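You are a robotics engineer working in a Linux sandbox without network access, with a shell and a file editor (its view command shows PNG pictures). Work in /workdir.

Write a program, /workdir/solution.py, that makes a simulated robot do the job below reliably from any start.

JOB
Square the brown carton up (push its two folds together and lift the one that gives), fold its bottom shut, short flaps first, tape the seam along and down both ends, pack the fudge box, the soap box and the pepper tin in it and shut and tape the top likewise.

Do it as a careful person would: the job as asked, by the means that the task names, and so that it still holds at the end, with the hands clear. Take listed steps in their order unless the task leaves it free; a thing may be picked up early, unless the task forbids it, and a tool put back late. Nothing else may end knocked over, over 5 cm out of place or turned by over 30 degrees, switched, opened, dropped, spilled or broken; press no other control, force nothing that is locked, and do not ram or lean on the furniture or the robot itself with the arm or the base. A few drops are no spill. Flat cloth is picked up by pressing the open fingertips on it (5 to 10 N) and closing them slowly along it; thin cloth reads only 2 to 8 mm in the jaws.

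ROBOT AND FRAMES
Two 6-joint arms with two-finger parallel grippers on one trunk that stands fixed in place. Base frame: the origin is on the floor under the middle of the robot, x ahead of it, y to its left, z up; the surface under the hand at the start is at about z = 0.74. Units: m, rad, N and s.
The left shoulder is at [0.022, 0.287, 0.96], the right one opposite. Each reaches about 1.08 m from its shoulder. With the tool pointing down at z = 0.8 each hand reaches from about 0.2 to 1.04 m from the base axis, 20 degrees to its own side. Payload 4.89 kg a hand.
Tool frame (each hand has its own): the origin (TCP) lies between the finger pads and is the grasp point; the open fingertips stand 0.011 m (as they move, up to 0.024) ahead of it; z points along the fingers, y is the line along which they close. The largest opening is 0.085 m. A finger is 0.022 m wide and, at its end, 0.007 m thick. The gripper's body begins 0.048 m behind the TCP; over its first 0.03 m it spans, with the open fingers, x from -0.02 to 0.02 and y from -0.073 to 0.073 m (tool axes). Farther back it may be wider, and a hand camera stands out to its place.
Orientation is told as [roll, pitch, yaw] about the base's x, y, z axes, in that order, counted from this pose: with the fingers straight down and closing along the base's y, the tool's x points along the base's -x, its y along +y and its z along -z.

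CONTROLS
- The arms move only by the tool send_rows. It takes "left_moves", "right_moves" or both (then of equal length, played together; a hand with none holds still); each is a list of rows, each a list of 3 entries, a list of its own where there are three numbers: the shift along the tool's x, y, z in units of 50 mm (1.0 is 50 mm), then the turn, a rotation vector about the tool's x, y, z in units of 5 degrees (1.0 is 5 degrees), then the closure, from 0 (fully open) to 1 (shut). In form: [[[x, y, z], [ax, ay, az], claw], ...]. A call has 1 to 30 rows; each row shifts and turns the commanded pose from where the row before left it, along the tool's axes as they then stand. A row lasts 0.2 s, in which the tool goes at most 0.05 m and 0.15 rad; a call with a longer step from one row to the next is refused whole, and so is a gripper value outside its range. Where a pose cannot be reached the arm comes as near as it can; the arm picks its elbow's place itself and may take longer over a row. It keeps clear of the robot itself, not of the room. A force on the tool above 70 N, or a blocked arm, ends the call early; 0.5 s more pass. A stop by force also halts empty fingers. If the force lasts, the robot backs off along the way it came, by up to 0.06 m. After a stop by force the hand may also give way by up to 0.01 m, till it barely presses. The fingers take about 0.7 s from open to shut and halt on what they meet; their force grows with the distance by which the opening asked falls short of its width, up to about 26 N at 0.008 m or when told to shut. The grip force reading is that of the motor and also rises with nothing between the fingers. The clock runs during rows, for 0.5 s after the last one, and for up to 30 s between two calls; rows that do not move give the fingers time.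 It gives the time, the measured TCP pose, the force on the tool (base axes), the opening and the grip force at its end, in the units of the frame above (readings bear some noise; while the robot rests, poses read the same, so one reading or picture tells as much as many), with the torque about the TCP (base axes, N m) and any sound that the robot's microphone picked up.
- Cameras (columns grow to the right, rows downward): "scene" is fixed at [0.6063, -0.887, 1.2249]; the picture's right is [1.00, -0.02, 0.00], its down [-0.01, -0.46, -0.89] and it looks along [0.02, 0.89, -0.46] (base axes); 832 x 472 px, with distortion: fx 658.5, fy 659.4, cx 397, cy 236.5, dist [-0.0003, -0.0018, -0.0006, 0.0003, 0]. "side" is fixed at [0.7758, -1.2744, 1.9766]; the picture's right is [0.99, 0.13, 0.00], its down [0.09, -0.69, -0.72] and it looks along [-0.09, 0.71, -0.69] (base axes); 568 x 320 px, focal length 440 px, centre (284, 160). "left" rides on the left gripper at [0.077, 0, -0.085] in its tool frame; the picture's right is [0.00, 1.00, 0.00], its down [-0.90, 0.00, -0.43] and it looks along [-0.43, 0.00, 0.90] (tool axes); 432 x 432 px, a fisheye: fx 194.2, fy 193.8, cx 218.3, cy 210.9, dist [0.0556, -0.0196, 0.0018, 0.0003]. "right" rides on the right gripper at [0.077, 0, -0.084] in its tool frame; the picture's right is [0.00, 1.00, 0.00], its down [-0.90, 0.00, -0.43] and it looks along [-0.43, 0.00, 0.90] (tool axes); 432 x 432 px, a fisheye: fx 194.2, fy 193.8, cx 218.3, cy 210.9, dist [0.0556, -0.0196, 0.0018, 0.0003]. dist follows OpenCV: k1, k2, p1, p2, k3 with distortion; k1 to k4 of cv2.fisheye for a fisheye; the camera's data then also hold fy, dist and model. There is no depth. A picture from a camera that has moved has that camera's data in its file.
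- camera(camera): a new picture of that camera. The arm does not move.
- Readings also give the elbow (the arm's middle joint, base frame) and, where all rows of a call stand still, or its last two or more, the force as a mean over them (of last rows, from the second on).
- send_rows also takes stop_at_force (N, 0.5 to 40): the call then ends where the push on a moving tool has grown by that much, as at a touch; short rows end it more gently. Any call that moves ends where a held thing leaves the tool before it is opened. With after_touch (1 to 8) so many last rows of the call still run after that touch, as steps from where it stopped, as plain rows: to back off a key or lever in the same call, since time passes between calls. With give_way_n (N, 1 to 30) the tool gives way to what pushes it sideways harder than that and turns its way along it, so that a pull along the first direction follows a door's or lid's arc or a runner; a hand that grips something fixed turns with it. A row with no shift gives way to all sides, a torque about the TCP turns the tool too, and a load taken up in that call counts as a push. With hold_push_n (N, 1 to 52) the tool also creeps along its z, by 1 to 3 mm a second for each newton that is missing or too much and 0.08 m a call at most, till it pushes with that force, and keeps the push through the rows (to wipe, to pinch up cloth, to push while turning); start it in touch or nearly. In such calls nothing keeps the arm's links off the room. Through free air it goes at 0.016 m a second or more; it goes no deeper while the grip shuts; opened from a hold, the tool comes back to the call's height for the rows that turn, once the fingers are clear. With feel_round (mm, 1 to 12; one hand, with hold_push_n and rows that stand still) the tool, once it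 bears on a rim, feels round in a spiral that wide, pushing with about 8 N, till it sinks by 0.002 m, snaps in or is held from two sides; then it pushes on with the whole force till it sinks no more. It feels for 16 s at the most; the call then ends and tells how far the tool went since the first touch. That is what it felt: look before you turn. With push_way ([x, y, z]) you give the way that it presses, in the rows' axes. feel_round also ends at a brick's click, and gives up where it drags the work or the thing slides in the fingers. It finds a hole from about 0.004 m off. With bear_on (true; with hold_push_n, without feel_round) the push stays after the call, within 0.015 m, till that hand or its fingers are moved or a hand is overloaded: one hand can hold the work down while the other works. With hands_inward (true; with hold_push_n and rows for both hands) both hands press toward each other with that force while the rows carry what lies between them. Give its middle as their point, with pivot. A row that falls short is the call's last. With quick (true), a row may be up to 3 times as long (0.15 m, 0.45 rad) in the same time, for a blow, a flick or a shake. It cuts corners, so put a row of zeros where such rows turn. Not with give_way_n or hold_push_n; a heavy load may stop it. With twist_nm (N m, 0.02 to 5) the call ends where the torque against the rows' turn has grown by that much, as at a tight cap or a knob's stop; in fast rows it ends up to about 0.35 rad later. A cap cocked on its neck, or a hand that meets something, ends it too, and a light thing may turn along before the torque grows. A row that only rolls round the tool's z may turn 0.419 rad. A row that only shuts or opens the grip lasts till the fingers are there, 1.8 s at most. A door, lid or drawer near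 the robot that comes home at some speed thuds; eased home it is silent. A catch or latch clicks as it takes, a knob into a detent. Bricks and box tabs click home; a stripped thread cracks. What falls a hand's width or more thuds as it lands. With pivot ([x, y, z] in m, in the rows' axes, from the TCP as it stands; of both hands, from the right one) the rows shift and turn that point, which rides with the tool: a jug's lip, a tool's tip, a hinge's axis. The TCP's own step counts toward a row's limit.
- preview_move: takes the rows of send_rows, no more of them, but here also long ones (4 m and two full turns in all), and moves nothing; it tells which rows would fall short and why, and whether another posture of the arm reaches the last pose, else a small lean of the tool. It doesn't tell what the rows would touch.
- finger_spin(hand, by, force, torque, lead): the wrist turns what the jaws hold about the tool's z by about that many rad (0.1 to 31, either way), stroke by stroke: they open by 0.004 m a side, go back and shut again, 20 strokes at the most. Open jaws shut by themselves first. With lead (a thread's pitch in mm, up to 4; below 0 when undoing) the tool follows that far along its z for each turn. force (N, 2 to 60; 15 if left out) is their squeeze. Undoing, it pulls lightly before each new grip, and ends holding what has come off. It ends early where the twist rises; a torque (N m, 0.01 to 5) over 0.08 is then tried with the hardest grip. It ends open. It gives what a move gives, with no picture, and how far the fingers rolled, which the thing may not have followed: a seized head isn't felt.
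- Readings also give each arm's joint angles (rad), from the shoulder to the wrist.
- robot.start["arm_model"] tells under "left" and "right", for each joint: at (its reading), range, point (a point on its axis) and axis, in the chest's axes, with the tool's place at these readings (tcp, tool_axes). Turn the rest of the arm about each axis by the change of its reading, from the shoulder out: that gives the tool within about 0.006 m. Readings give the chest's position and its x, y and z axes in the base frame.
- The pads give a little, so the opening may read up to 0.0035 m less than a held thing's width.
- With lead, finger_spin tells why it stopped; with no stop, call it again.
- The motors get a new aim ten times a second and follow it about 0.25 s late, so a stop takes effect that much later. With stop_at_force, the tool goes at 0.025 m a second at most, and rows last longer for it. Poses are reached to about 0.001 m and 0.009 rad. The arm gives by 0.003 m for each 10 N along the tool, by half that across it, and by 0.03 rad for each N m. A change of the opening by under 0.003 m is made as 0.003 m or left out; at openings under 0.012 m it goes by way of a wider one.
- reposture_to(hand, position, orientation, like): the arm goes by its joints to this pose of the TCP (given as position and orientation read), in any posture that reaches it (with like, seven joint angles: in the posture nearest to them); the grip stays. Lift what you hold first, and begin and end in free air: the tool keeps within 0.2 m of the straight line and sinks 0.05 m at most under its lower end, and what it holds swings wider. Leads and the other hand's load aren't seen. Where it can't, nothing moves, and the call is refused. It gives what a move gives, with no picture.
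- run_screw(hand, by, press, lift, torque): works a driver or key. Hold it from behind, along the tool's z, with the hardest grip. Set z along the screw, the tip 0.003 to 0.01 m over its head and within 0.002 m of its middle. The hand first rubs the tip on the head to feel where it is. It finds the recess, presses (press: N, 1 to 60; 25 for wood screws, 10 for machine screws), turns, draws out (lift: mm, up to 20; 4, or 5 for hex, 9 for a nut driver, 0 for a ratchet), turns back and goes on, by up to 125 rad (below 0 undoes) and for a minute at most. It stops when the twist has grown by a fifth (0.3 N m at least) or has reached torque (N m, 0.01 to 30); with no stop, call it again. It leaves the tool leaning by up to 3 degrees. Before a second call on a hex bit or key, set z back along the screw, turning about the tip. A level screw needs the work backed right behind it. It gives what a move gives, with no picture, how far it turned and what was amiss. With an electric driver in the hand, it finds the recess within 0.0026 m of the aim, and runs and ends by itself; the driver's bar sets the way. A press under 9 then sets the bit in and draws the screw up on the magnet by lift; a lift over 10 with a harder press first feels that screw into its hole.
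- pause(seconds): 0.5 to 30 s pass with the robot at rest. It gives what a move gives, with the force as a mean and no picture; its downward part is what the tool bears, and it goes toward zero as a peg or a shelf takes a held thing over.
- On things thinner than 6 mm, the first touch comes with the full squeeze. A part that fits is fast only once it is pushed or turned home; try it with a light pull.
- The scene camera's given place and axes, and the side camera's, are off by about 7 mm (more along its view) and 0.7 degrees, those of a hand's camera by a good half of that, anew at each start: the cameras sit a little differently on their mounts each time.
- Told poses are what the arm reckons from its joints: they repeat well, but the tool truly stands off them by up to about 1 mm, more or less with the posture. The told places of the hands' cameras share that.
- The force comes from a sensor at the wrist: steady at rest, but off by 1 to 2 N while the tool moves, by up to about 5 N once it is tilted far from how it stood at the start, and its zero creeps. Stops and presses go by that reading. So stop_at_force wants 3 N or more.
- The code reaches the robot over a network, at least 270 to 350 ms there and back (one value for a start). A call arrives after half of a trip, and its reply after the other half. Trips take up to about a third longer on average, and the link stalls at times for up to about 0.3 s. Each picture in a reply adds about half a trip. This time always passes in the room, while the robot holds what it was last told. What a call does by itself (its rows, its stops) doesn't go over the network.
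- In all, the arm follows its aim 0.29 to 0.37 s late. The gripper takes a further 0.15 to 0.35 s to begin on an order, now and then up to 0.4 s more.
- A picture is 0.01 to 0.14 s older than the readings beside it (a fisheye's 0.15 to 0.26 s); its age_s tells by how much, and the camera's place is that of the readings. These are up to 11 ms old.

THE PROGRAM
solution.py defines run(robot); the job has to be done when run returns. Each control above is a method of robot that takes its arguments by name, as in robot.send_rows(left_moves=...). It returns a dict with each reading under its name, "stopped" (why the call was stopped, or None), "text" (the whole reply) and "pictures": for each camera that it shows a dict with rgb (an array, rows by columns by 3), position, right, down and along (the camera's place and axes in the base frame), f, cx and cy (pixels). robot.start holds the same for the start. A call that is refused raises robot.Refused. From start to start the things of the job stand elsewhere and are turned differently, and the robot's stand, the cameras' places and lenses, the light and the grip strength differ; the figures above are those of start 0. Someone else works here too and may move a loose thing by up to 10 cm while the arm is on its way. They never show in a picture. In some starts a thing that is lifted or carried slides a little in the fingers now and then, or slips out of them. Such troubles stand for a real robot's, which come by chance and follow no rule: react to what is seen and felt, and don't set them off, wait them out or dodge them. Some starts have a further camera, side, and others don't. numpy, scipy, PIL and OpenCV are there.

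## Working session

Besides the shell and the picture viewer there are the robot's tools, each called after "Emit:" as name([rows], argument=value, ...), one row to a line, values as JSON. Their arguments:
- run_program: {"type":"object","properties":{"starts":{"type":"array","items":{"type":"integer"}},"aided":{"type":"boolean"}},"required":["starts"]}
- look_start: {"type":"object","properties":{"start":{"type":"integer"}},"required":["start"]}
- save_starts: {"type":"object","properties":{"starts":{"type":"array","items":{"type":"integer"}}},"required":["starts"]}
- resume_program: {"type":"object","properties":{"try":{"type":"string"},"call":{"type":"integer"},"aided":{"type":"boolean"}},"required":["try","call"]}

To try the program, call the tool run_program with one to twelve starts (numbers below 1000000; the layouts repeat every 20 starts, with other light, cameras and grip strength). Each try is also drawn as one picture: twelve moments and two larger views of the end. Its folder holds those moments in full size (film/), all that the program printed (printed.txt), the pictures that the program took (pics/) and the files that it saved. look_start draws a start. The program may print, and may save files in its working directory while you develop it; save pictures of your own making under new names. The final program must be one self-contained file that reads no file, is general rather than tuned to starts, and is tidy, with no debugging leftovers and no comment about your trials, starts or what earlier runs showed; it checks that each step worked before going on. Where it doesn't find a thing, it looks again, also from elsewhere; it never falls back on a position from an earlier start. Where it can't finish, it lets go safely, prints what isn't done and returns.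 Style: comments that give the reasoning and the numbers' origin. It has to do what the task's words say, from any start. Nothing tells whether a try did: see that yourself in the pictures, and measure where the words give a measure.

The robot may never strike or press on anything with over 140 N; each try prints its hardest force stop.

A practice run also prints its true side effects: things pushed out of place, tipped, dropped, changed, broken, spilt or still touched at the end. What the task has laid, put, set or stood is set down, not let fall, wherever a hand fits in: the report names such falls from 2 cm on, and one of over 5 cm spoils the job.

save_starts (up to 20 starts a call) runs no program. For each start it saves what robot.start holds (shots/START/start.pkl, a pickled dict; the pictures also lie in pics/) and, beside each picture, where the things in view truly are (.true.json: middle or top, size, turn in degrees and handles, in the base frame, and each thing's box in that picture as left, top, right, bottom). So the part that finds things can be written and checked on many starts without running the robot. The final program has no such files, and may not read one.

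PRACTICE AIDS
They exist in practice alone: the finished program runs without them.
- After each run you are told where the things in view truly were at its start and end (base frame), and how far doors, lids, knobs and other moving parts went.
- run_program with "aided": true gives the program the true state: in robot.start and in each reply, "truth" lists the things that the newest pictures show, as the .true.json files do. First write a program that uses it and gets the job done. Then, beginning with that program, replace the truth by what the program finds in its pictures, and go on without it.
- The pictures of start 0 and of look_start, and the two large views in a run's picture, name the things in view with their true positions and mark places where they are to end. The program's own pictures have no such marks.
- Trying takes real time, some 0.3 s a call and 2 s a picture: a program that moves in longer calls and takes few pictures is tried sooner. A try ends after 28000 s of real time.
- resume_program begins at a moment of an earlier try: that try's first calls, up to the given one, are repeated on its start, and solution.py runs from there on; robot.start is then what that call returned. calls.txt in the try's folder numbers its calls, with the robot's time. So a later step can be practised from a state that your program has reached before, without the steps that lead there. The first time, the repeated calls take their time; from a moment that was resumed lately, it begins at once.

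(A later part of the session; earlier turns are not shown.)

View /workdir/v/a.png

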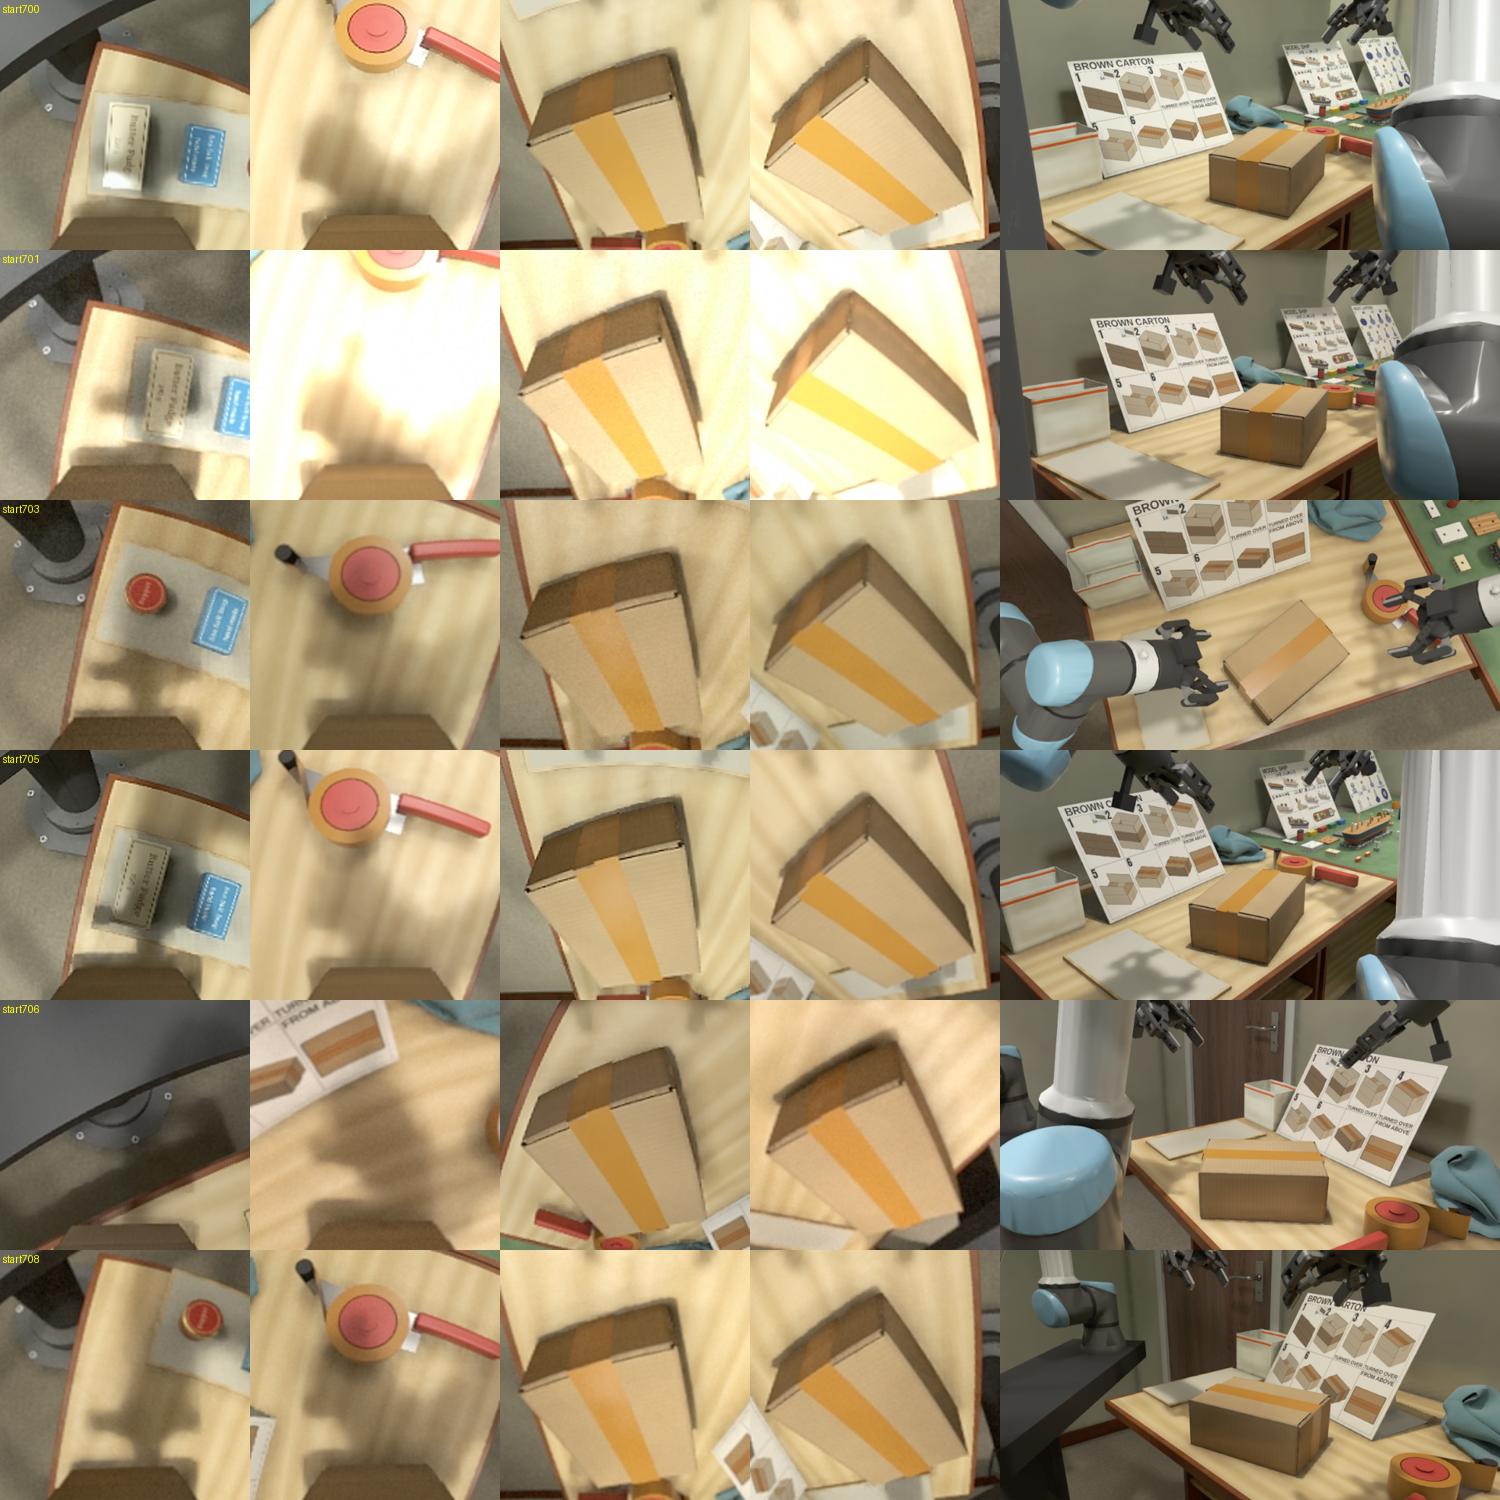

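View /workdir/v/b.png

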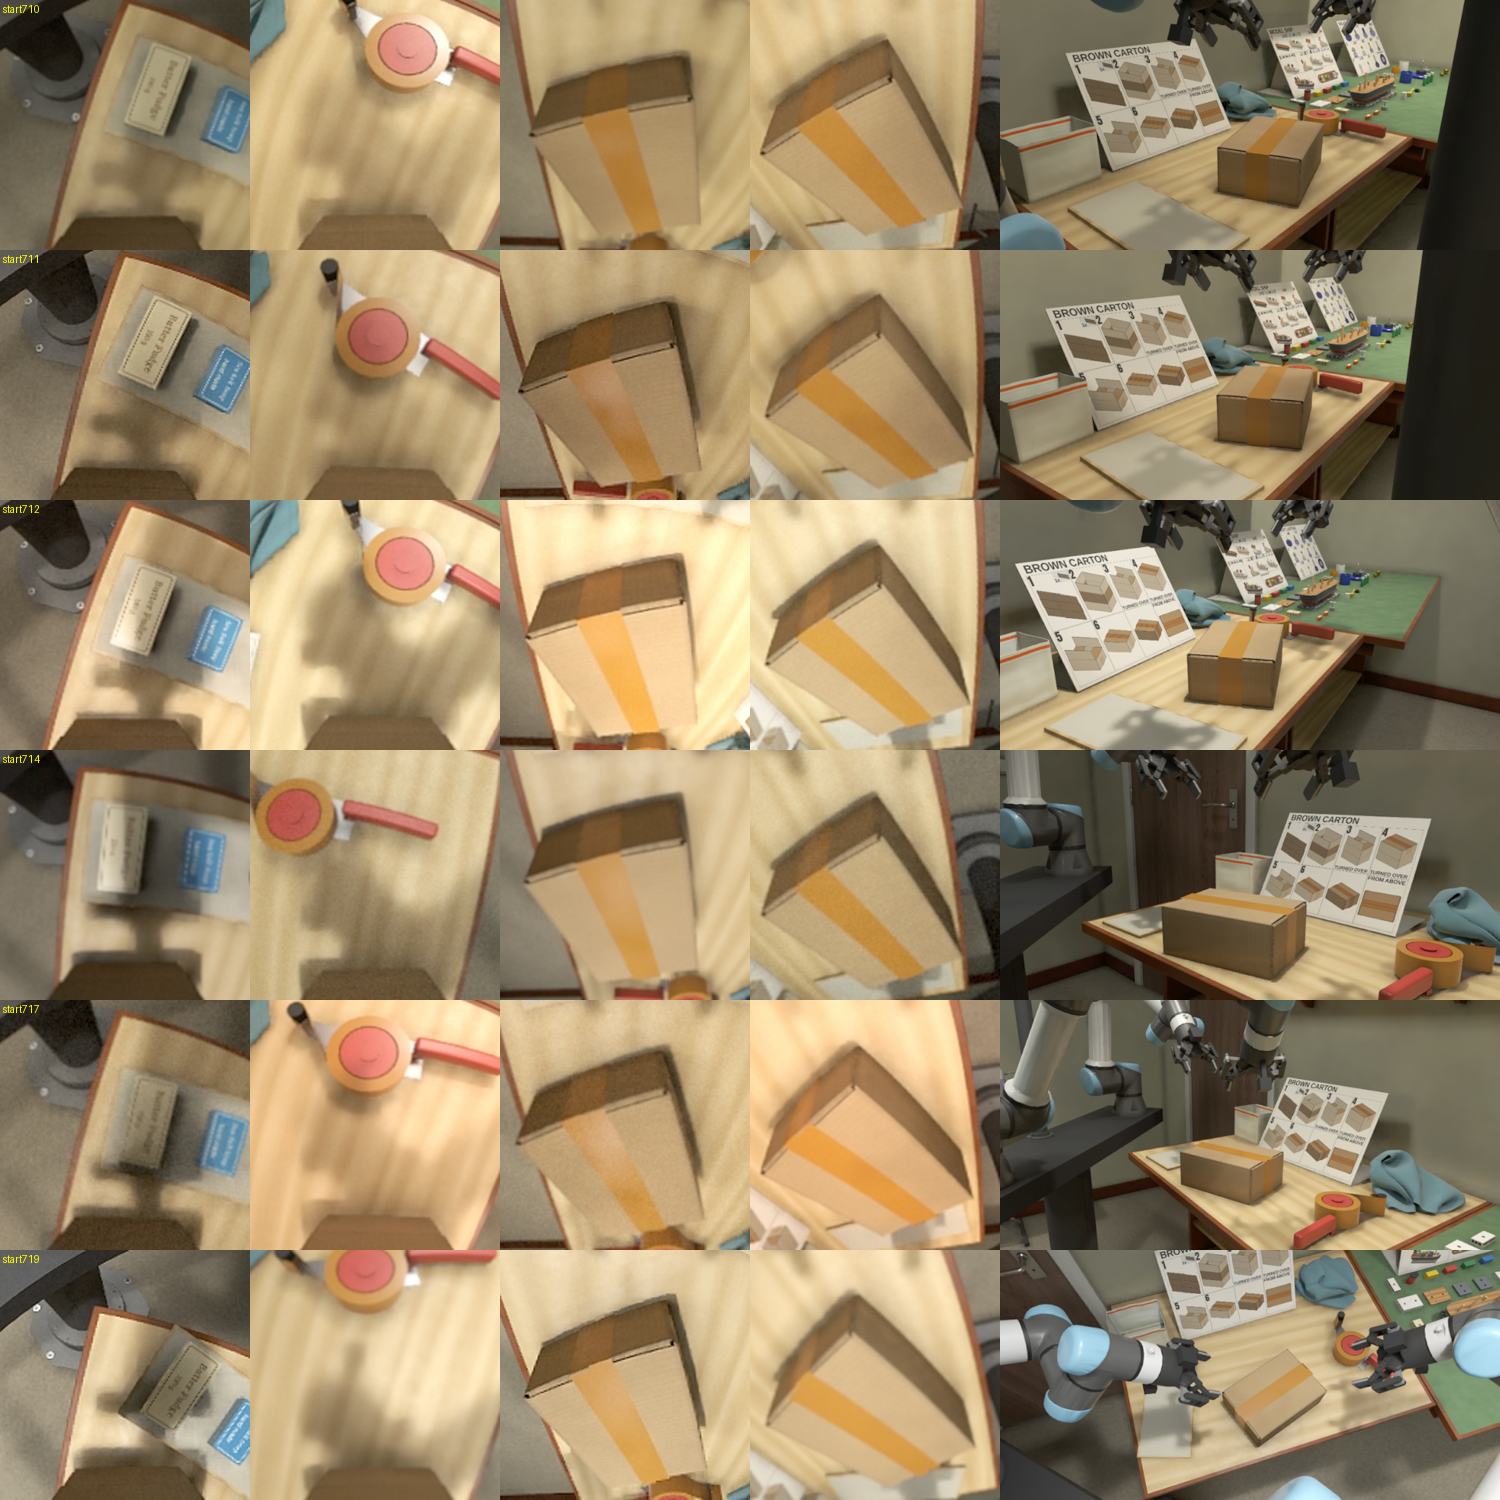

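View /workdir/v/c.png

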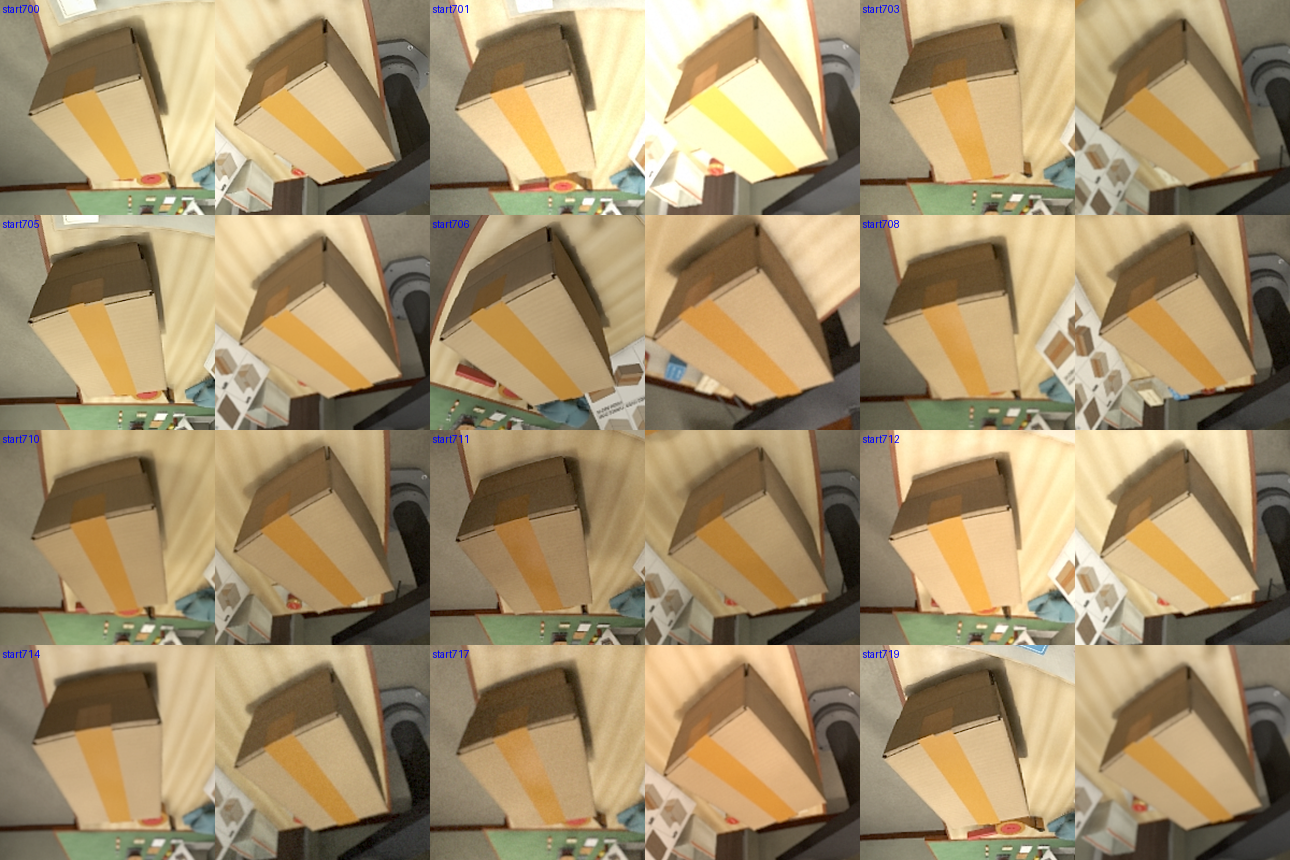

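```bash
cd /workdir; cp -r src src_062_ok; ls runs/062_start706; grep -n "reach" runs/062_start706/calls.txt | cut -c1-260 | head; wc -l runs/062_start706/calls.txt; sed -n 1,3p runs/062_start706/calls.txt | cut -c1-300; grep -n "has not come up" -B48 -A8 src/f_job.py
```

```text
calls.txt
film
film.png
pics
printed.txt
solution.py
679 runs/062_start706/calls.txt
1 1.2 s pause
2 1.5 s camera
3 1.9 s camera
251-        for _ in range(4):
252-            self.flat = self.home_in('flat carton', self.flat, self.find_flat, lambda flat: on_flat(flat, 0.16))
253-            if not self.slide_flat():
254-                break
255-        flat = self.flat = self.home_in('flat carton', self.flat, self.find_flat,
256-                                        lambda flat: at_folds(flat, 0.012, 0.12), 0.016)
257-        x = axes(flat)[0]
258-        arms.go(step=0.025, **at_folds(flat, 0.012, 0.07))
259-        if arms.go(touch=6, step=0.005, **at_folds(flat, 0.012)):
260-            self.free_hands()
261-            room.berth += 0.006
262-            room.gun = self.home_in('tape gun', room.gun, self.find_gun,
263-                                    lambda gun: room.watching(spot(gun), ['right']))
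264-            raise Trouble('a hand has come down on something')
265-        arms.go(step=0.003, **at_folds(flat, 0.004))
266-        require(arms.go(touch=5, step=0.002, **at_folds(flat, -0.006)), 'the folds are not felt')
267-        left, right = arms.aim['left'], arms.aim['right']
268-        arms.shift('right', -0.026 * x, step=0.003)
269-        require(arms.force('left') @ x < -10, 'the carton is not between the hands')
270-        self.carton = moved(flat, -SHORT_WALL / 2)
271-        self.sweep_fold(right, x, 3, 45)
272-        require(abs(arms.force('right') @ x) < 15, 'the fold has not given')
273-        arms.go(step=0.01, left=leaning_back(left, x))
274-        self.bend_over(right, x, 45)
275-
276-    def bend_again(self, angle):
277-        """The right hand comes down beside its fold, wherever the walls have sprung back to."""
278-        arms, x, start = self.arms, axes(self.flat)[0], max(angle - 15, 3)
279-        touching = at_folds(self.flat, 0)
280-        poses = {'left': shifted(leaning_back(touching['left'], x), -0.006 * x),
281-                 'right': shifted(raising(touching['right'], x, start), 0.02 * x)}
282-        arms.travel(**{hand: shifted(pose, 0.03 * SIDE[hand] * x + 0.15 * Z) + (HALF_OPEN,)
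283-                       for hand, pose in poses.items()})
284-        arms.go(touch=5, step=0.005, left=poses['left'])        # on the board's edge, it still backs a steep wall
285-        require(not arms.go(touch=8, step=0.005, right=poses['right']), 'a hand has come down on the carton')
286-        arms.shift('right', -0.02 * x, step=0.005)
287-        self.bend_over(touching['right'], x, start)
288-
289-    def square_up(self):
290-        """Measures how far the walls are off square, and bends them over again if they have sprung back."""
291-        for _ in range(5):
292-            if self.carton is None:
293-                self.push_folds()
294-            views = self.watch_carton()
295-            base, skew, score = find_skew(views, self.carton, 0.04)
296-            if score < SURE:
297-                base, skew, score = find_skew(views, self.carton, 0.14)
298-            self.carton = base if score > SURE else None
299:            require(score > SURE, 'the carton has not come up')
300-            self.flat = moved(base, SHORT_WALL / 2)
301-            if skew > -4:
302-                return
303-            if skew < -45 and self.slide_flat():
304-                self.carton = None      # the hands have pressed it flat again
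305-            else:
306-                self.bend_again(90 + skew)
307-        raise Trouble('the carton does not stay square')
--
538-            above, beside, beyond = self.gun_room().way_to_touch(tipping(gun, lie)[0])[0]
539-            arms.travel(right=above)
540-            require(not arms.go(touch=6, step=0.005, right=beside), 'the hand has come down on the tape gun')
541-            arms.go(touch=15, step=0.005, right=beyond)
542-            arms.shift('right', 0.08 * Z)
543-
544-    def drag_gun(self, gun, lie):
545-        """Fingertips pressed on its roll with twice its weight draw it nearer."""
546-        arms = self.arms
547-        top = to_base(gun, lying(lie, HUB - 0.012 * EY) + (0.041 if lie[0] % 180 else GUN_MID) * Z)
548-        pull = spot(self.room.table, 0.75, 0.13) - spot(gun)
549-        pull *= min(1, 0.1 / norm(pull))
550-        (above, on, _), margin = self.gun_room().way_to_touch([top + 0.06 * Z, top - 0.02 * Z, top + pull])
551-        require(margin > -0.02, 'the tape gun is out of reach')
552-        arms.travel(right=above)
553-        zeros = self.zeros()
554-        require(arms.go(touch=5, step=0.005, right=on), 'the tape gun is not felt')
555-        self.press(['right'], 13, zeros)
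556-        arms.shift('right', pull, step=0.005)
557-        self.lift_off(['right'])
558-
559-    def take_gun(self):
560-        """Picks the gun up and turns it nose down."""
561-        arms, room = self.arms, self.gun_room()
562-        for _ in range(4):
563-            gun = self.spy_gun()
564-            place = room.place_to_raise_gun(gun)
565-            (grip, goal), _ = room.way_to_move_gun(gun, place)
566-            if grip is GUN_GRIP and np.allclose(goal[:2], place[:2]):
567-                break
568-            self.move_gun(gun, place)
569-        else:
570-            raise Trouble('the tape gun cannot be brought within reach')
571-        zero = arms.force('right')
572-        self.reach_for_gun(gun, grip)
573-        view = self.look(['right'])[0]
574-
575-        def seen_there(nearer):
576-            # From so close, an error of 3 mm in the camera's distance spoils the fit.
577-            view.remount(self.mounts['right'] + [0, 0, nearer, 0, 0, 0])
578-            seen, sure = self.find_gun([view], gun, 0.03)
579-            return sure and norm((seen - gun) * [1, 1, 0.06]) < 0.01
580-
581-        require(any(map(seen_there, (0, 0.003, -0.003, 0.006, -0.006))), 'the tape gun is not between the fingers')
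582-        self.grip_gun(grip)
583-        self.gun_astray = True      # till it has been laid down in good order
584-        self.gun_way = level_way(gun, place, GUN_LOW)[::1 if norm(place - gun) else 6] + list(standing_up(place))
585-        arms.go(step=0.012, swing=0.09, right=self.gun_way)
586:        require((zero - self.zeros()['right'])[2] > 3, 'the tape gun has not come up')
587-        self.check_gun()
588-
589-    def put_gun_back(self):
590-        """Takes the gun back along the way that it came."""
591-        arms = self.arms
592-        if self.roller is not None:
593-            self.leave_seam()
594-        if 'right' not in self.slips:
```

View /workdir/runs/062_start706/film.png

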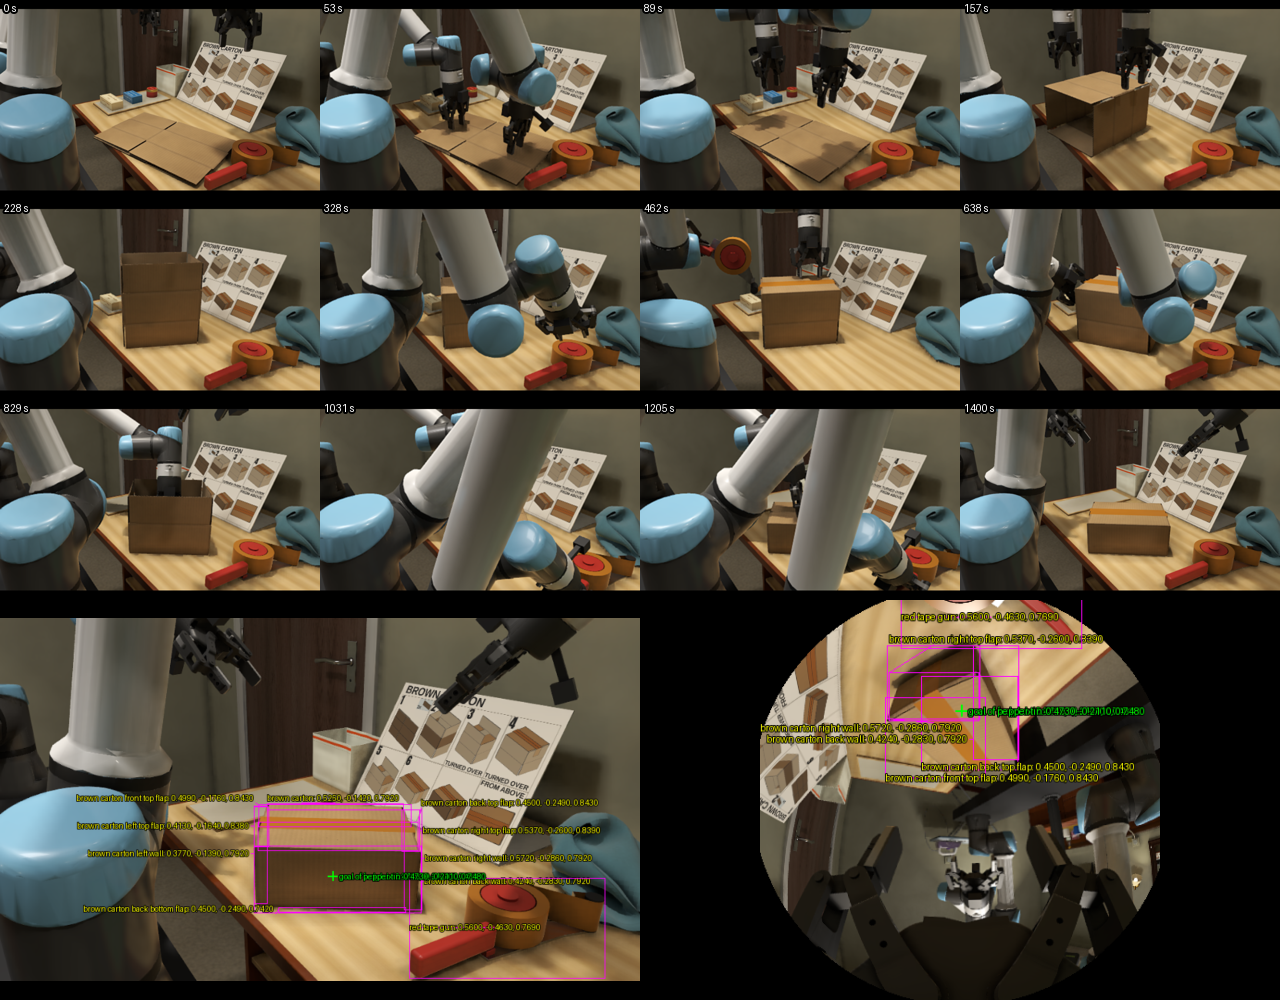

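```bash
cd /workdir; sed -n 586,620p src/f_job.py; sed -n 679,790p src/f_job.py; awk '$2>1015 && $2<1215' runs/062_start706/calls.txt | awk '{printf "%s:%s:%s ", $1,$2,substr($4,1,4)}'
```

```text
        require((zero - self.zeros()['right'])[2] > 3, 'the tape gun has not come up')
        self.check_gun()

    def put_gun_back(self):
        """Takes the gun back along the way that it came."""
        arms = self.arms
        if self.roller is not None:
            self.leave_seam()
        if 'right' not in self.slips:
            return
        if self.gun_way and arms.opening('right') > 0.012:
            with contextlib.suppress(Trouble):
                self.check_gun()
            way = [self.holding('right', pose) for pose in self.gun_way]
            nearest = np.argmin([apart(arms.aim['right'], pose, 0.1, 0.1) for pose in way])
            arms.go(step=0.025, swing=0.09, right=way[nearest])
            arms.go(step=0.012, swing=0.09, right=way[nearest::-1])
            self.gun_astray = not arms.shift('right', -2 * GUN_LOW * Z, touch=6, step=0.003)
        self.release_gun()

    def return_gun(self):
        """The gun has to end where it was taken from, also if it has been dropped."""
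        for _ in range(5):
            gun = self.spy_gun()
            if norm(gun[:2] - self.gun_home[:2]) < 0.025 and abs(wrap(gun[2] - self.gun_home[2])) < 0.25:
                self.gun_home = None
                return
            self.move_gun(gun, self.gun_home)
        raise Trouble('the tape gun is not in its place')

    def move_roller(self, *way, step=0.005, swing=0.04):
        for self.roller in way:
            pose = self.holding('right', rolling(self.carton, self.state.level, *self.roller))
            self.arms.go(step=step, swing=swing, right=pose)

    def leave_seam(self):
        """From anywhere on the roller's way, the gun goes back to the right of the carton."""
        x, z, nose = self.roller
        out = np.clip(x * 1.25, -0.16, 0.19) if z < TOP_Z - 0.01 else x
        if x < 0.17:        # a gun that has slid down beside the carton is left low, where a fall does less harm
            self.move_roller((out, z + 0.015 * (out == x), nose), step=0.006)
        taped = self.state.upper == SHUT        # loose flaps would spring up and catch the left hand
        if taped:
            self.lift_off(['left'])
            self.arms.go(step=0.02, left=out_of_the_way(self.carton, self.state.level))
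        if out < 0.16:
            over = [(out, 0.11, nose)] + [(0, 0.11, 0)] * bool(out < 0) + [(0.19, 0.11, NOSE_START)]
            self.move_roller(*over, step=0.02, swing=0.08)
        self.roller = None
        if taped:
            self.arms.shift('left', 0.06 * Z)

    def tape(self):
        """The left hand holds the flaps down; the gun rolls up the right end, along and down the left end."""
        arms, level, shut = self.arms, self.state.level, self.state._replace(upper=SHUT)
        if self.gun_astray:
            self.attempt(self.spy_gun)      # while the left arm can keep out of the way
        if self.stub:
            self.state = self.state._replace(upper=AJAR)
            with contextlib.suppress(Trouble):
                self.expect(shut, 'the flaps have sprung up')
        self.approach_for_work(lambda place: {**self.watching(place), 'left': astride(place, level, 0.12)})
        zeros = self.zeros()
        arms.go(step=0.01, left=astride(self.carton, level, 0.006))
        self.press(['left'], 17, zeros)
        views = self.look()
        (place, score), before = (find_carton(state, views, self.carton, 0.008) for state in (shut, self.state))
        require(score >= before[1], 'the flaps are not shut under the hand')
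        self.carton = place
        self.take_gun()
        self.press(['left'], 17, zeros)
        self.move_roller((0.19, max(LEG_Z, 0.057 - level), NOSE_START), step=0.02, swing=0.08)
        self.check_gun()
        self.stub = True
        self.lay_tape()
        self.stub = False
        with contextlib.suppress(Failure):      # the seam is none the worse, and this is tried again at the end
            self.attempt(self.return_gun)
        views = self.watch_carton(aside=90)
        self.carton = find_carton(shut, views, self.carton, 0.12)[0]
        require(min(taped_shares(views, self.carton, level)) > 0.8, 'the tape does not cover the seam and both ends')

    # ---- packing

    def find_goods(self, name, views, near, reach):
        """Looks on the board, on the table and in the carton, and notes what the thing stands on."""
        spots = around(near, reach, 0, 0.005)
        for other, place in self.room.goods.items():
            if other != name:
                spots = spots[norm(spots[:, :2] - place[:2]) > 0.05]
        spots[:, 2] = BOARD * within(self.room.board, BOARD_HALF, spots)
        spots[within(self.carton, [HALF_LENGTH, HALF_WIDTH], spots), 2] = FLOOR
        spots[within(self.carton, [0.045, HALF_WIDTH], spots), 2] = PACKING[name][1]
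        # What has been in the hand may have fallen anyhow. The other lies fit goods that are lid up nearly as well.
        found = {lie: find_goods(name, views, spots, lie)
                 for lie in ((LID_UP, LID_DOWN, TOPPLED) if name in self.homes else (LID_UP,))}
        lie = max(found, key=lambda lie: found[lie][1] + {LID_UP: 0.15, LID_DOWN: 0.03, TOPPLED: 0}[lie])
        place, score, foot = found[lie]
        if lie != TOPPLED:
            place[2] = near[2] + wrap(place[2] - near[2], np.pi) * (name != 'pepper tin')
        if score > SURE:
            self.room.goods[name], self.feet[name], self.lies[name] = place, foot, lie
        return place, score > SURE

    def check_goods(self, name, view):
        # Under the hand the goods are as dark as the gripper, but nothing hides them down to its palm.
        view.clear[:int(view.picture['cy'] + 115)] = 1
        self.check_slip('left', goods_shape(name, 0, self.lies[name]), on_goods(name, np.zeros(3), -TABLE), view,
                        0.3, around(self.slips['left'], 0.045, 0.27, 0.0025, 0.045))

    def lay_flat(self, name, place):
        arms, room = self.arms, self.room.for_handling(name, self.carton, self.state)
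        arms.travel(right=list(room.surveying())[-1]['right'])
        (above, grip, *tipped, away), margin = room.way_to_tip(name, (place, self.feet[name]), self.homes[name],
                                                               arms.aim['right'])
        require(margin > -0.01, f'there is no room to lay the {name} flat')
        arms.travel(step=0.025, left=above)
        require(not arms.go(touch=6, step=0.005, left=grip), f'the hand has come down on the {name}')
        try:
            arms.grip('left', 1)
            require(abs(arms.opening('left') - GOODS[name][1][2]) < 0.006, f'the {name} is not in the jaws')
            self.room.goods[name] = np.r_[tipped[-1][0][:2], place[2]]
            arms.go(step=0.01, swing=0.08, left=tipped)
        finally:
            arms.grip('left', 0.4)
        arms.go(step=0.006, left=away)

    def pick(self, name):
        arms, room = self.arms, self.room

        def way(place):
            return room.for_handling(name, self.carton, self.state).way_to_pick(name, place, self.feet[name])

        def hover(place):
            return {'left': on_goods(name, way(place)[0], 0.13) + (0,)}

        def find(views, near, reach):
            return self.find_goods(name, views, near, reach)

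        arms.travel(left=shifted(hover(room.goods[name])['left'], (CARRY_HEIGHT - 0.13) * Z))
        place = self.home_in(name, room.goods[name], find, hover)
        if self.lies[name] == TOPPLED:
            self.lay_flat(name, place)
            raise Trouble(f'the {name} lay on its side')
        (place, aside), foot = way(place), self.feet[name]
        arms.travel(step=0.025, left=on_goods(name, place, foot + 0.055, aside))
        require(not arms.go(touch=6, step=0.005, left=on_goods(name, place, foot, aside)),
481:1015.9:send 482:1017.2:send 483:1018.9:send 484:1020.2:paus 485:1020.5:came 486:1022.3:send 487:1023.6:send 488:1027.4:send 489:1028.7:paus 490:1028.9:came 491:1031.0:send 492:1038.0:send 493:1041.5:send 494:1042.8:paus 495:1044.1:paus 496:1044.3:came 497:1046.2:send 498:1053.3:send 499:1056.6:send 500:1058.2:send 501:1060.4:send 502:1062.5:send 503:1063.8:send 504:1065.4:send 505:1066.5:send 506:1069.5:send 507:1075.6:send 508:1079.0:send 509:1080.3:paus 510:1080.6:came 511:1081.0:came 512:1082.8:paus 513:1086.9:send 514:1088.2:send 515:1089.5:send 516:1090.8:send 517:1092.2:send 518:1093.5:send 519:1094.6:send 520:1095.9:paus 521:1096.2:came 522:1096.7:came 523:1104.3:send 524:1105.8:send 525:1107.1:paus 526:1107.4:came 527:1109.1:send 528:1110.4:paus 529:1110.7:came 530:1112.4:send 531:1114.0:send 532:1117.5:send 533:1118.8:paus 534:1119.0:came 535:1121.3:send 536:1128.2:send 537:1130.8:send 538:1132.0:paus 539:1133.3:paus 540:1133.6:came 541:1135.6:send 542:1142.5:send 543:1144.8:send 544:1146.7:send 545:1148.5:send 546:1150.6:send 547:1151.8:send 548:1153.4:send 549:1154.8:send 550:1157.5:send 551:1163.6:send 552:1167.0:send 553:1168.3:paus 554:1168.6:came 555:1169.0:came 556:1170.8:paus 557:1174.1:send 558:1175.4:send 559:1176.8:send 560:1178.1:send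 561:1179.4:send 562:1180.7:send 563:1181.8:send 564:1183.1:paus 565:1183.4:came 566:1183.9:came 567:1191.5:send 568:1193.0:send 569:1194.3:paus 570:1194.6:came 571:1196.3:send 572:1197.9:send 573:1201.6:send 574:1202.9:paus 575:1203.2:came 576:1205.3:send 577:1212.2:send 578:1214.8:send 
```

```bash
cd /workdir; grep -n "def check_gun" -A32 src/f_job.py; grep -n "def grip_gun" -A22 src/f_job.py; grep -n "def zeros" -A10 src/f_job.py; grep -n "def force" -A8 src/b_motion.py; grep -n "def attempt" -A32 src/f_job.py; grep -n "def free_hands" -A32 src/f_job.py; ls runs/062_start706/pics | grep png | awk -F_ '$1>=525 && $1<=660' | tr '\n' ' '; cat runs/062_start706/pics/560_*.json | head -c 900
```

```text
435:    def check_gun(self):
436-        """It can slide as far as its handle's end, 0.1 m along the line that halves the tool's z and x."""
437-        own = grid(np.arange(-0.03, 0.1, 0.0025), span(0.035, 0.0025), self.slips['right'][2] + span(0.27, 0.045))
438-        self.check_slip('right', GUN, (GUN_GRIP[0] + GUN_MID * Z, GUN_GRIP[1]), self.look(['right'])[0], 0.33,
439-                        own @ turn(np.pi / 4 * Z).T)
440-        require(norm(self.slips['right'][:2]) < 0.05, 'the tape gun has slid too far')
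441-
442-    def gun_room(self):
443-        return self.room.for_handling('tape gun', self.carton, self.state)
444-
445-    def spy_gun(self):
446-        def hover(gun):
447-            (grip, _), _ = self.gun_room().way_to_move_gun(gun, gun)
448-            return {'right': on_gun(gun, 0.1, grip) + (0.4,)}
449-
450-        self.put_gun_back()
451-        if self.gun_astray:
452-            self.recover_gun()
453-        self.gun_astray = True      # unless it is found
454-        self.room.gun = self.home_in('tape gun', self.room.gun, self.find_gun, hover)
455-        self.gun_astray = False
456-        if self.gun_home is None:
457-            self.gun_home = self.room.gun
458-        return self.room.gun
459-
460-    def clear_of_gun(self, pose, distance):
461-        """Where the arm has room, the hand comes and goes along its own axis: that takes it past a plate on top."""
462-        leads = (shifted(pose, distance * unit(steeper * Z - pose[1][:, 2])) for steeper in (0, 1, 10))
463-        return best(leads, lambda lead: [self.gun_room().margin({'right': lead})], 0.005)[0]
464-
465-    def reach_for_gun(self, gun, grip):
466-        arms, pose = self.arms, on_gun(gun, 0, grip)
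467-        arms.travel(right=on_gun(gun, 0.1, grip) + (0.4,))
471:    def grip_gun(self, grip):
472-        self.arms.grip('right', grip[2])
473-        self.slips['right'] = np.zeros(3)
474-        # The handle is 19 by 30 mm.
475-        require(grip[2] < 1 or 0.015 < self.arms.opening('right') < 0.036, "the tape gun's handle is not in the jaws")
476-
477-    def release_gun(self):
478-        arms = self.arms
479-        arms.grip('right', 0.4)
480-        del self.slips['right']
481-        self.gun_way = []
482-        arms.go(step=0.01, right=self.clear_of_gun(arms.aim['right'], 0.05))
483-        arms.shift('right', max(0, TABLE + 0.13 - arms.aim['right'][0][2]) * Z)
484-
485-    def move_gun(self, gun, goal):
486-        (grip, goal), _ = self.gun_room().way_to_move_gun(gun, goal)
487-        self.reach_for_gun(gun, grip)
488-        self.grip_gun(grip)
489-        self.arms.go(step=0.008, swing=0.06, right=level_way(gun, goal, 0.001, grip))
490-        self.room.gun = goal
491-        self.release_gun()
492-
493-    def seek_gun(self):
182:    def zeros(self):
183-        self.arms.rest()
184-        return {hand: self.arms.force(hand) for hand in HANDS}
185-
186-    def press(self, hands, force, zeros):
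187-        """Goes down in short steps till each hand bears on what is under it with a force."""
188-        arms = self.arms
189-        for _ in range(12):
190-            missing = {hand: force - (arms.force(hand) - zeros[hand])[2] for hand in hands}
191-            if max(missing.values()) < 1.5:
192-                return
118:    def force(self, hand):
119-        return np.array(self.reply[hand + '_ft_force'], float)
120-
121-    def opening(self, hand):
122-        return self.reply[hand + '_opening']
123-
124-    def rest(self, seconds=0.5):
125-        self.reply = self.robot.pause(seconds=seconds)
126-
22:    def attempt(self, step, *args, tries=4):
23-        """Does a step. When it has not worked, the hands are freed and it begins anew, with a new look."""
24-        for number in range(1, tries + 1):
25-            try:
26-                return step(*args)
27-            except Trouble as trouble:
28-                print(f'{step.__name__.replace("_", " ")}, try {number}: {trouble}')
29-                self.free_hands()
30-                if number == tries:
31-                    raise Failure(trouble) from trouble
32-
33-    def free_hands(self):
34-        """Sets down whatever is held, and leaves the hands high over the table."""
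35-        arms = self.arms
36-
37-        def backed_out(hand):
38-            poses = (shifted(arms.aim[hand], -by * arms.aim[hand][1][:, 2]) for by in (0.03, 0.015, 0))
39-            return best(poses, lambda pose: [self.room.margin({hand: pose})], 0)[0]
40-
41-        def back_out():
42-            arms.go(step=0.008, **{hand: backed_out(hand) for hand in HANDS})
43-
44-        def rise():
45-            arms.go(step=0.02, **{hand: shifted(arms.aim[hand], max(0, TABLE + 0.32 - arms.aim[hand][0][2]) * Z)
46-                                  for hand in HANDS})
47-
48-        def park():
49-            arms.travel(**list(self.room.surveying())[-1])
50-
51-        for part in (self.release_carton, self.put_gun_back, back_out, rise, self.put_goods_back, park):
52-            for _ in range(2 if self.room else 0):
53-                with contextlib.suppress(Trouble):
54-                    part()
33:    def free_hands(self):
34-        """Sets down whatever is held, and leaves the hands high over the table."""
35-        arms = self.arms
36-
37-        def backed_out(hand):
38-            poses = (shifted(arms.aim[hand], -by * arms.aim[hand][1][:, 2]) for by in (0.03, 0.015, 0))
39-            return best(poses, lambda pose: [self.room.margin({hand: pose})], 0)[0]
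40-
41-        def back_out():
42-            arms.go(step=0.008, **{hand: backed_out(hand) for hand in HANDS})
43-
44-        def rise():
45-            arms.go(step=0.02, **{hand: shifted(arms.aim[hand], max(0, TABLE + 0.32 - arms.aim[hand][0][2]) * Z)
46-                                  for hand in HANDS})
47-
48-        def park():
49-            arms.travel(**list(self.room.surveying())[-1])
50-
51-        for part in (self.release_carton, self.put_gun_back, back_out, rise, self.put_goods_back, park):
52-            for _ in range(2 if self.room else 0):
53-                with contextlib.suppress(Trouble):
54-                    part()
55-                    break
56-
57-    # ---- looking
58-
59-    def look(self, hands=HANDS):
60-        self.arms.rest()        # a picture is up to 0.26 s older than the pose told with it
61-        return [View(self.robot.camera(camera=hand)['pictures'][hand], self.mounts[hand], self.wood) for hand in hands]
62-
63-    def spots(self, x, y, step=0.006):
64-        """Places all over a part of the table."""
65-        own = grid(np.arange(*x, step), np.arange(*y, step), [0])
526_right.png 537_right.png 542_right.png 549_right.png 563_left.png 564_right.png 575_left.png 576_right.png 580_right.png 583_right.png 588_right.png 594_right.png 609_left.png 610_right.png 620_left.png 621_right.png 625_right.png 630_right.png 637_right.png 640_right.png 643_right.png 656_right.png cat: 'runs/062_start706/pics/560_*.json': No such file or directory
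```

```bash
cd /workdir; python3 - <<'E'
from PIL import Image,ImageDraw
fs=['542_right','549_right','588_right','594_right','637_right','640_right']
im=Image.new('RGB',(432*3,432*2)); d=ImageDraw.Draw(im)
for i,f in enumerate(fs):
    im.paste(Image.open(f'runs/062_start706/pics/{f}.png'),(432*(i//2),432*(i%2))); d.text((432*(i//2)+3,432*(i%2)+3),f,fill='yellow')
im.save('v/d.png')
E
grep -n "def check_slip" -A22 src/f_job.py; sed -n 1,30p src/z_debug.py | cut -c1-200; grep -h -i "has not come up" runs/*/printed.txt | sort | uniq -c; grep -l -i "gun has not come up" runs/*/printed.txt; grep -l "out of reach" runs/05[5-9]*/printed.txt runs/06*/printed.txt
```

```text
169:    def check_slip(self, hand, shape, grip, view, least, slips):
170-        """Measures how what a hand holds has slid between its pads. Of the possible slips, small ones are likelier."""
171-        view = view.in_hand(self.arms.pose(hand))
172-        far = norm((slips - self.slips[hand]) * [1, 1, 0.07])
173-        slip, score = search(shape.in_hand(grip), [view], slips, -np.minimum(4 * far, 0.07))
174-        require(score > least, 'what the hand holds is not seen in it')
175-        self.slips[hand] = slip
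176-
177-    def holding(self, hand, pose):
178-        return allowing(pose, self.slips[hand])
179-
180-    # ---- feeling
181-
182-    def zeros(self):
183-        self.arms.rest()
184-        return {hand: self.arms.force(hand) for hand in HANDS}
185-
186-    def press(self, hands, force, zeros):
187-        """Goes down in short steps till each hand bears on what is under it with a force."""
188-        arms = self.arms
189-        for _ in range(12):
190-            missing = {hand: force - (arms.force(hand) - zeros[hand])[2] for hand in hands}
191-            if max(missing.values()) < 1.5:


# ---- development only
import time as _time, traceback as _tb, inspect as _inspect, pickle as _pickle, builtins as _b
np.set_printoptions(precision=3, suppress=True, linewidth=250)
_log = open('log.txt', 'w', buffering=1); _T = {}; _J = [None]; _seen = []
def _where():
    return '<'.join(f.function for f in _inspect.stack(0)[2:] if 'self' in f.frame.f_locals and isinstance(f.frame.f_locals['self'], Job) and f.function[0] not in '_<' and f.function not in ('f', 'att
def log(*a): _b.print('%4.0f' % _J[0].arms.reply['clock'], _J[0].robot.n, *a, file=_log)
def print(*a): log('PRINT', *a); _b.print(*a)
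def _angles():
    return ' '.join(sorted(''.join(w[0] for w in k.split()[2:]).replace('b', 'B', k.split()[2] == 'back') + '%.0f' % v['now'] for k, v in _T.items() if 'now' in v and abs(v['now']) > 1.9 and abs(v['no
def _true(name, job):
    try:
        if name == 'carton':
            a, b = (np.array(_T['brown carton %s wall' % s]['centre']) for s in ('left', 'right'))
            return np.r_[(a + b)[:2] / 2, np.arctan2(*(b - a)[1::-1])]
        t = _T[{'flat': 'brown carton', 'gun': 'red tape gun'}.get(name, name)]
        p = np.r_[t['centre'][:2], rad(t['yaw'])]
        return moved(p, 0.085) if name == 'flat' else p
    except KeyError: return np.full(3, np.nan)
def _err(p, t, period=np.pi):
    e = np.r_[to_own(t, spot(p))[:2] * 1e3, deg(wrap(p[2] - t[2], period))]
    return '-' if np.isnan(e[0]) else '[%.0f %.0f %.1f]' % tuple(e)
class _Robot:
    def __init__(s, r): s.r = r; s.start = r.start; s.Refused = r.Refused; s.n = 0; s.note(r.start)
    def note(s, reply):
        for t in reply.get('truth', []): _T[t['name']] = t
    def __getattr__(s, name):
        def call(**k):
      2 square up, try 1: the carton has not come up
      1 tape, try 1: the tape gun has not come up
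      1 tape, try 2: the tape gun has not come up
runs/062_start706/printed.txt
runs/055_start300/printed.txt
runs/057_start406/printed.txt
runs/062_start706/printed.txt
```

View /workdir/v/d.png

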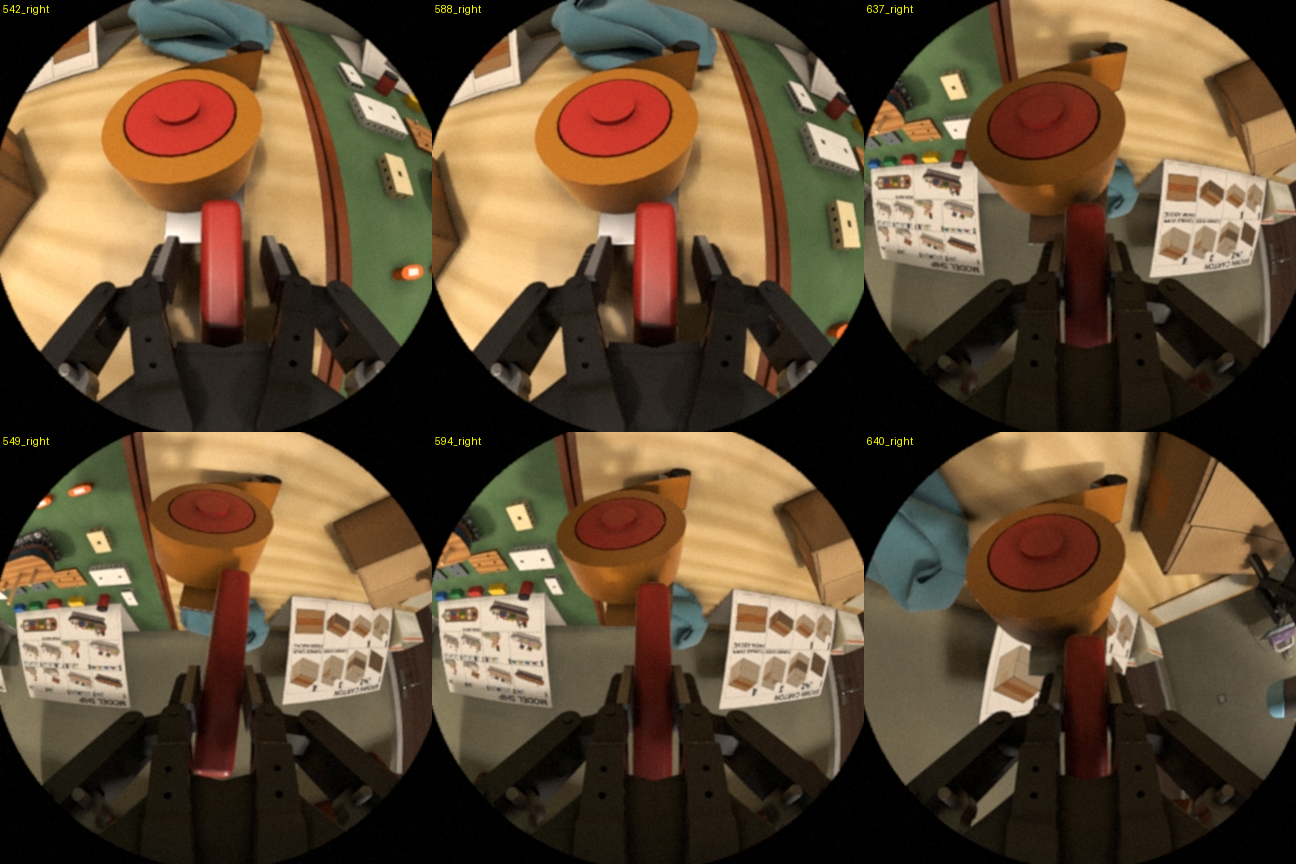

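```bash
cd /workdir; wc solution.py; sed -n 1,40p solution.py; echo ......; grep -n -i -E "trial|start [0-9]|earlier run|debug|todo|\bopen\(|pickle|truth|layout|practice|was seen|showed" solution.py; echo ......; tail -45 solution.py; python3 chk.py | grep -v "unused local\|undefined top"
```

```text
  2329  14787 116855 solution.py
"""Squares a carton up, shuts and tapes its bottom, packs three things in it and shuts and tapes its top.

Everything is found with the two hand cameras, by fitting wire models to their pictures. Both hands
together open the carton, turn it over and fold its flaps; the left one packs and holds the flaps down,
and the right one works the tape gun. Each step is checked by sight or by force, and where it has not
worked it is begun anew from a new look. Job.stages gives the order.
"""
import collections
import contextlib
import copy
import itertools

import cv2
import numpy as np
from scipy.optimize import least_squares
from scipy.spatial.transform import Rotation

# ------------------------------------------------------------------ geometry
# Metres, radians and newtons, except where a name or comment says degrees.
# A place on the table is (x, y, yaw). A tool pose is (position, rotation matrix).

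EX, EY, Z = np.eye(3)
HANDS = ('left', 'right')
SIDE = {'left': -1, 'right': 1}     # the end of the carton's x axis at which a hand works
TABLE = 0.74
rad, deg = np.radians, np.degrees


class Trouble(Exception):
    """A step has not worked."""


class Failure(Exception):
    """Nor has any of its further tries."""


def require(condition, complaint):
    if not condition:
        raise Trouble(complaint)

......
......
        place, sure = self.find_goods(name, views[:1], goal, 0.04)
        # The short flaps pass the stack with 11 mm to spare; across the carton there is more room.
        along, across, _ = np.abs(to_own(packed(name, self.carton), spot(place)))
        across += GOODS[name][1][0] / 2 * abs(place[2] - goal[2])
        require(sure and self.lies[name] != TOPPLED and across < 0.01 and along < 0.016,
                f'the {name} is not in its place')
        del self.room.goods[name]

    # ---- the whole

    def shut_and_tape(self):
        for step in (self.make_room, self.fold_short_flaps, self.fold_long_flaps, self.tape):
            self.attempt(step, tries=6)

    def close_bottom(self):
        self.attempt(self.stand_on, OPEN)
        self.shut_and_tape()

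    def stand_upright(self):
        self.attempt(self.stand_on, SHUT)
        self.attempt(self.make_room)

    def stages(self):
        """What is to be done, in its order."""
        return [('finding the things', lambda: self.attempt(self.survey)),
                ('squaring the carton up', lambda: self.attempt(self.square_up)),
                ('shutting and taping its bottom', self.close_bottom),
                ('standing it on its bottom', self.stand_upright),
                *[(f'packing the {name}', lambda name=name: self.attempt(self.pack, name, tries=8))
                  for name in PACKING],
                ('shutting and taping its top', self.shut_and_tape),
                ('putting the tape gun back', lambda: self.gun_home is None or self.attempt(self.return_gun))]


def run(robot):
    job = Job(robot)
    stages = job.stages()
    try:
        while stages:
            stages[0][1]()
            del stages[0]
        print('The carton is packed and taped shut.')
    except Exception as trouble:        # whatever it is, nothing is to stay in a hand
        job.free_hands()
        print(f'Stopped, because {trouble}. Not done: {", ".join(name for name, _ in stages)}.')
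unused run
```

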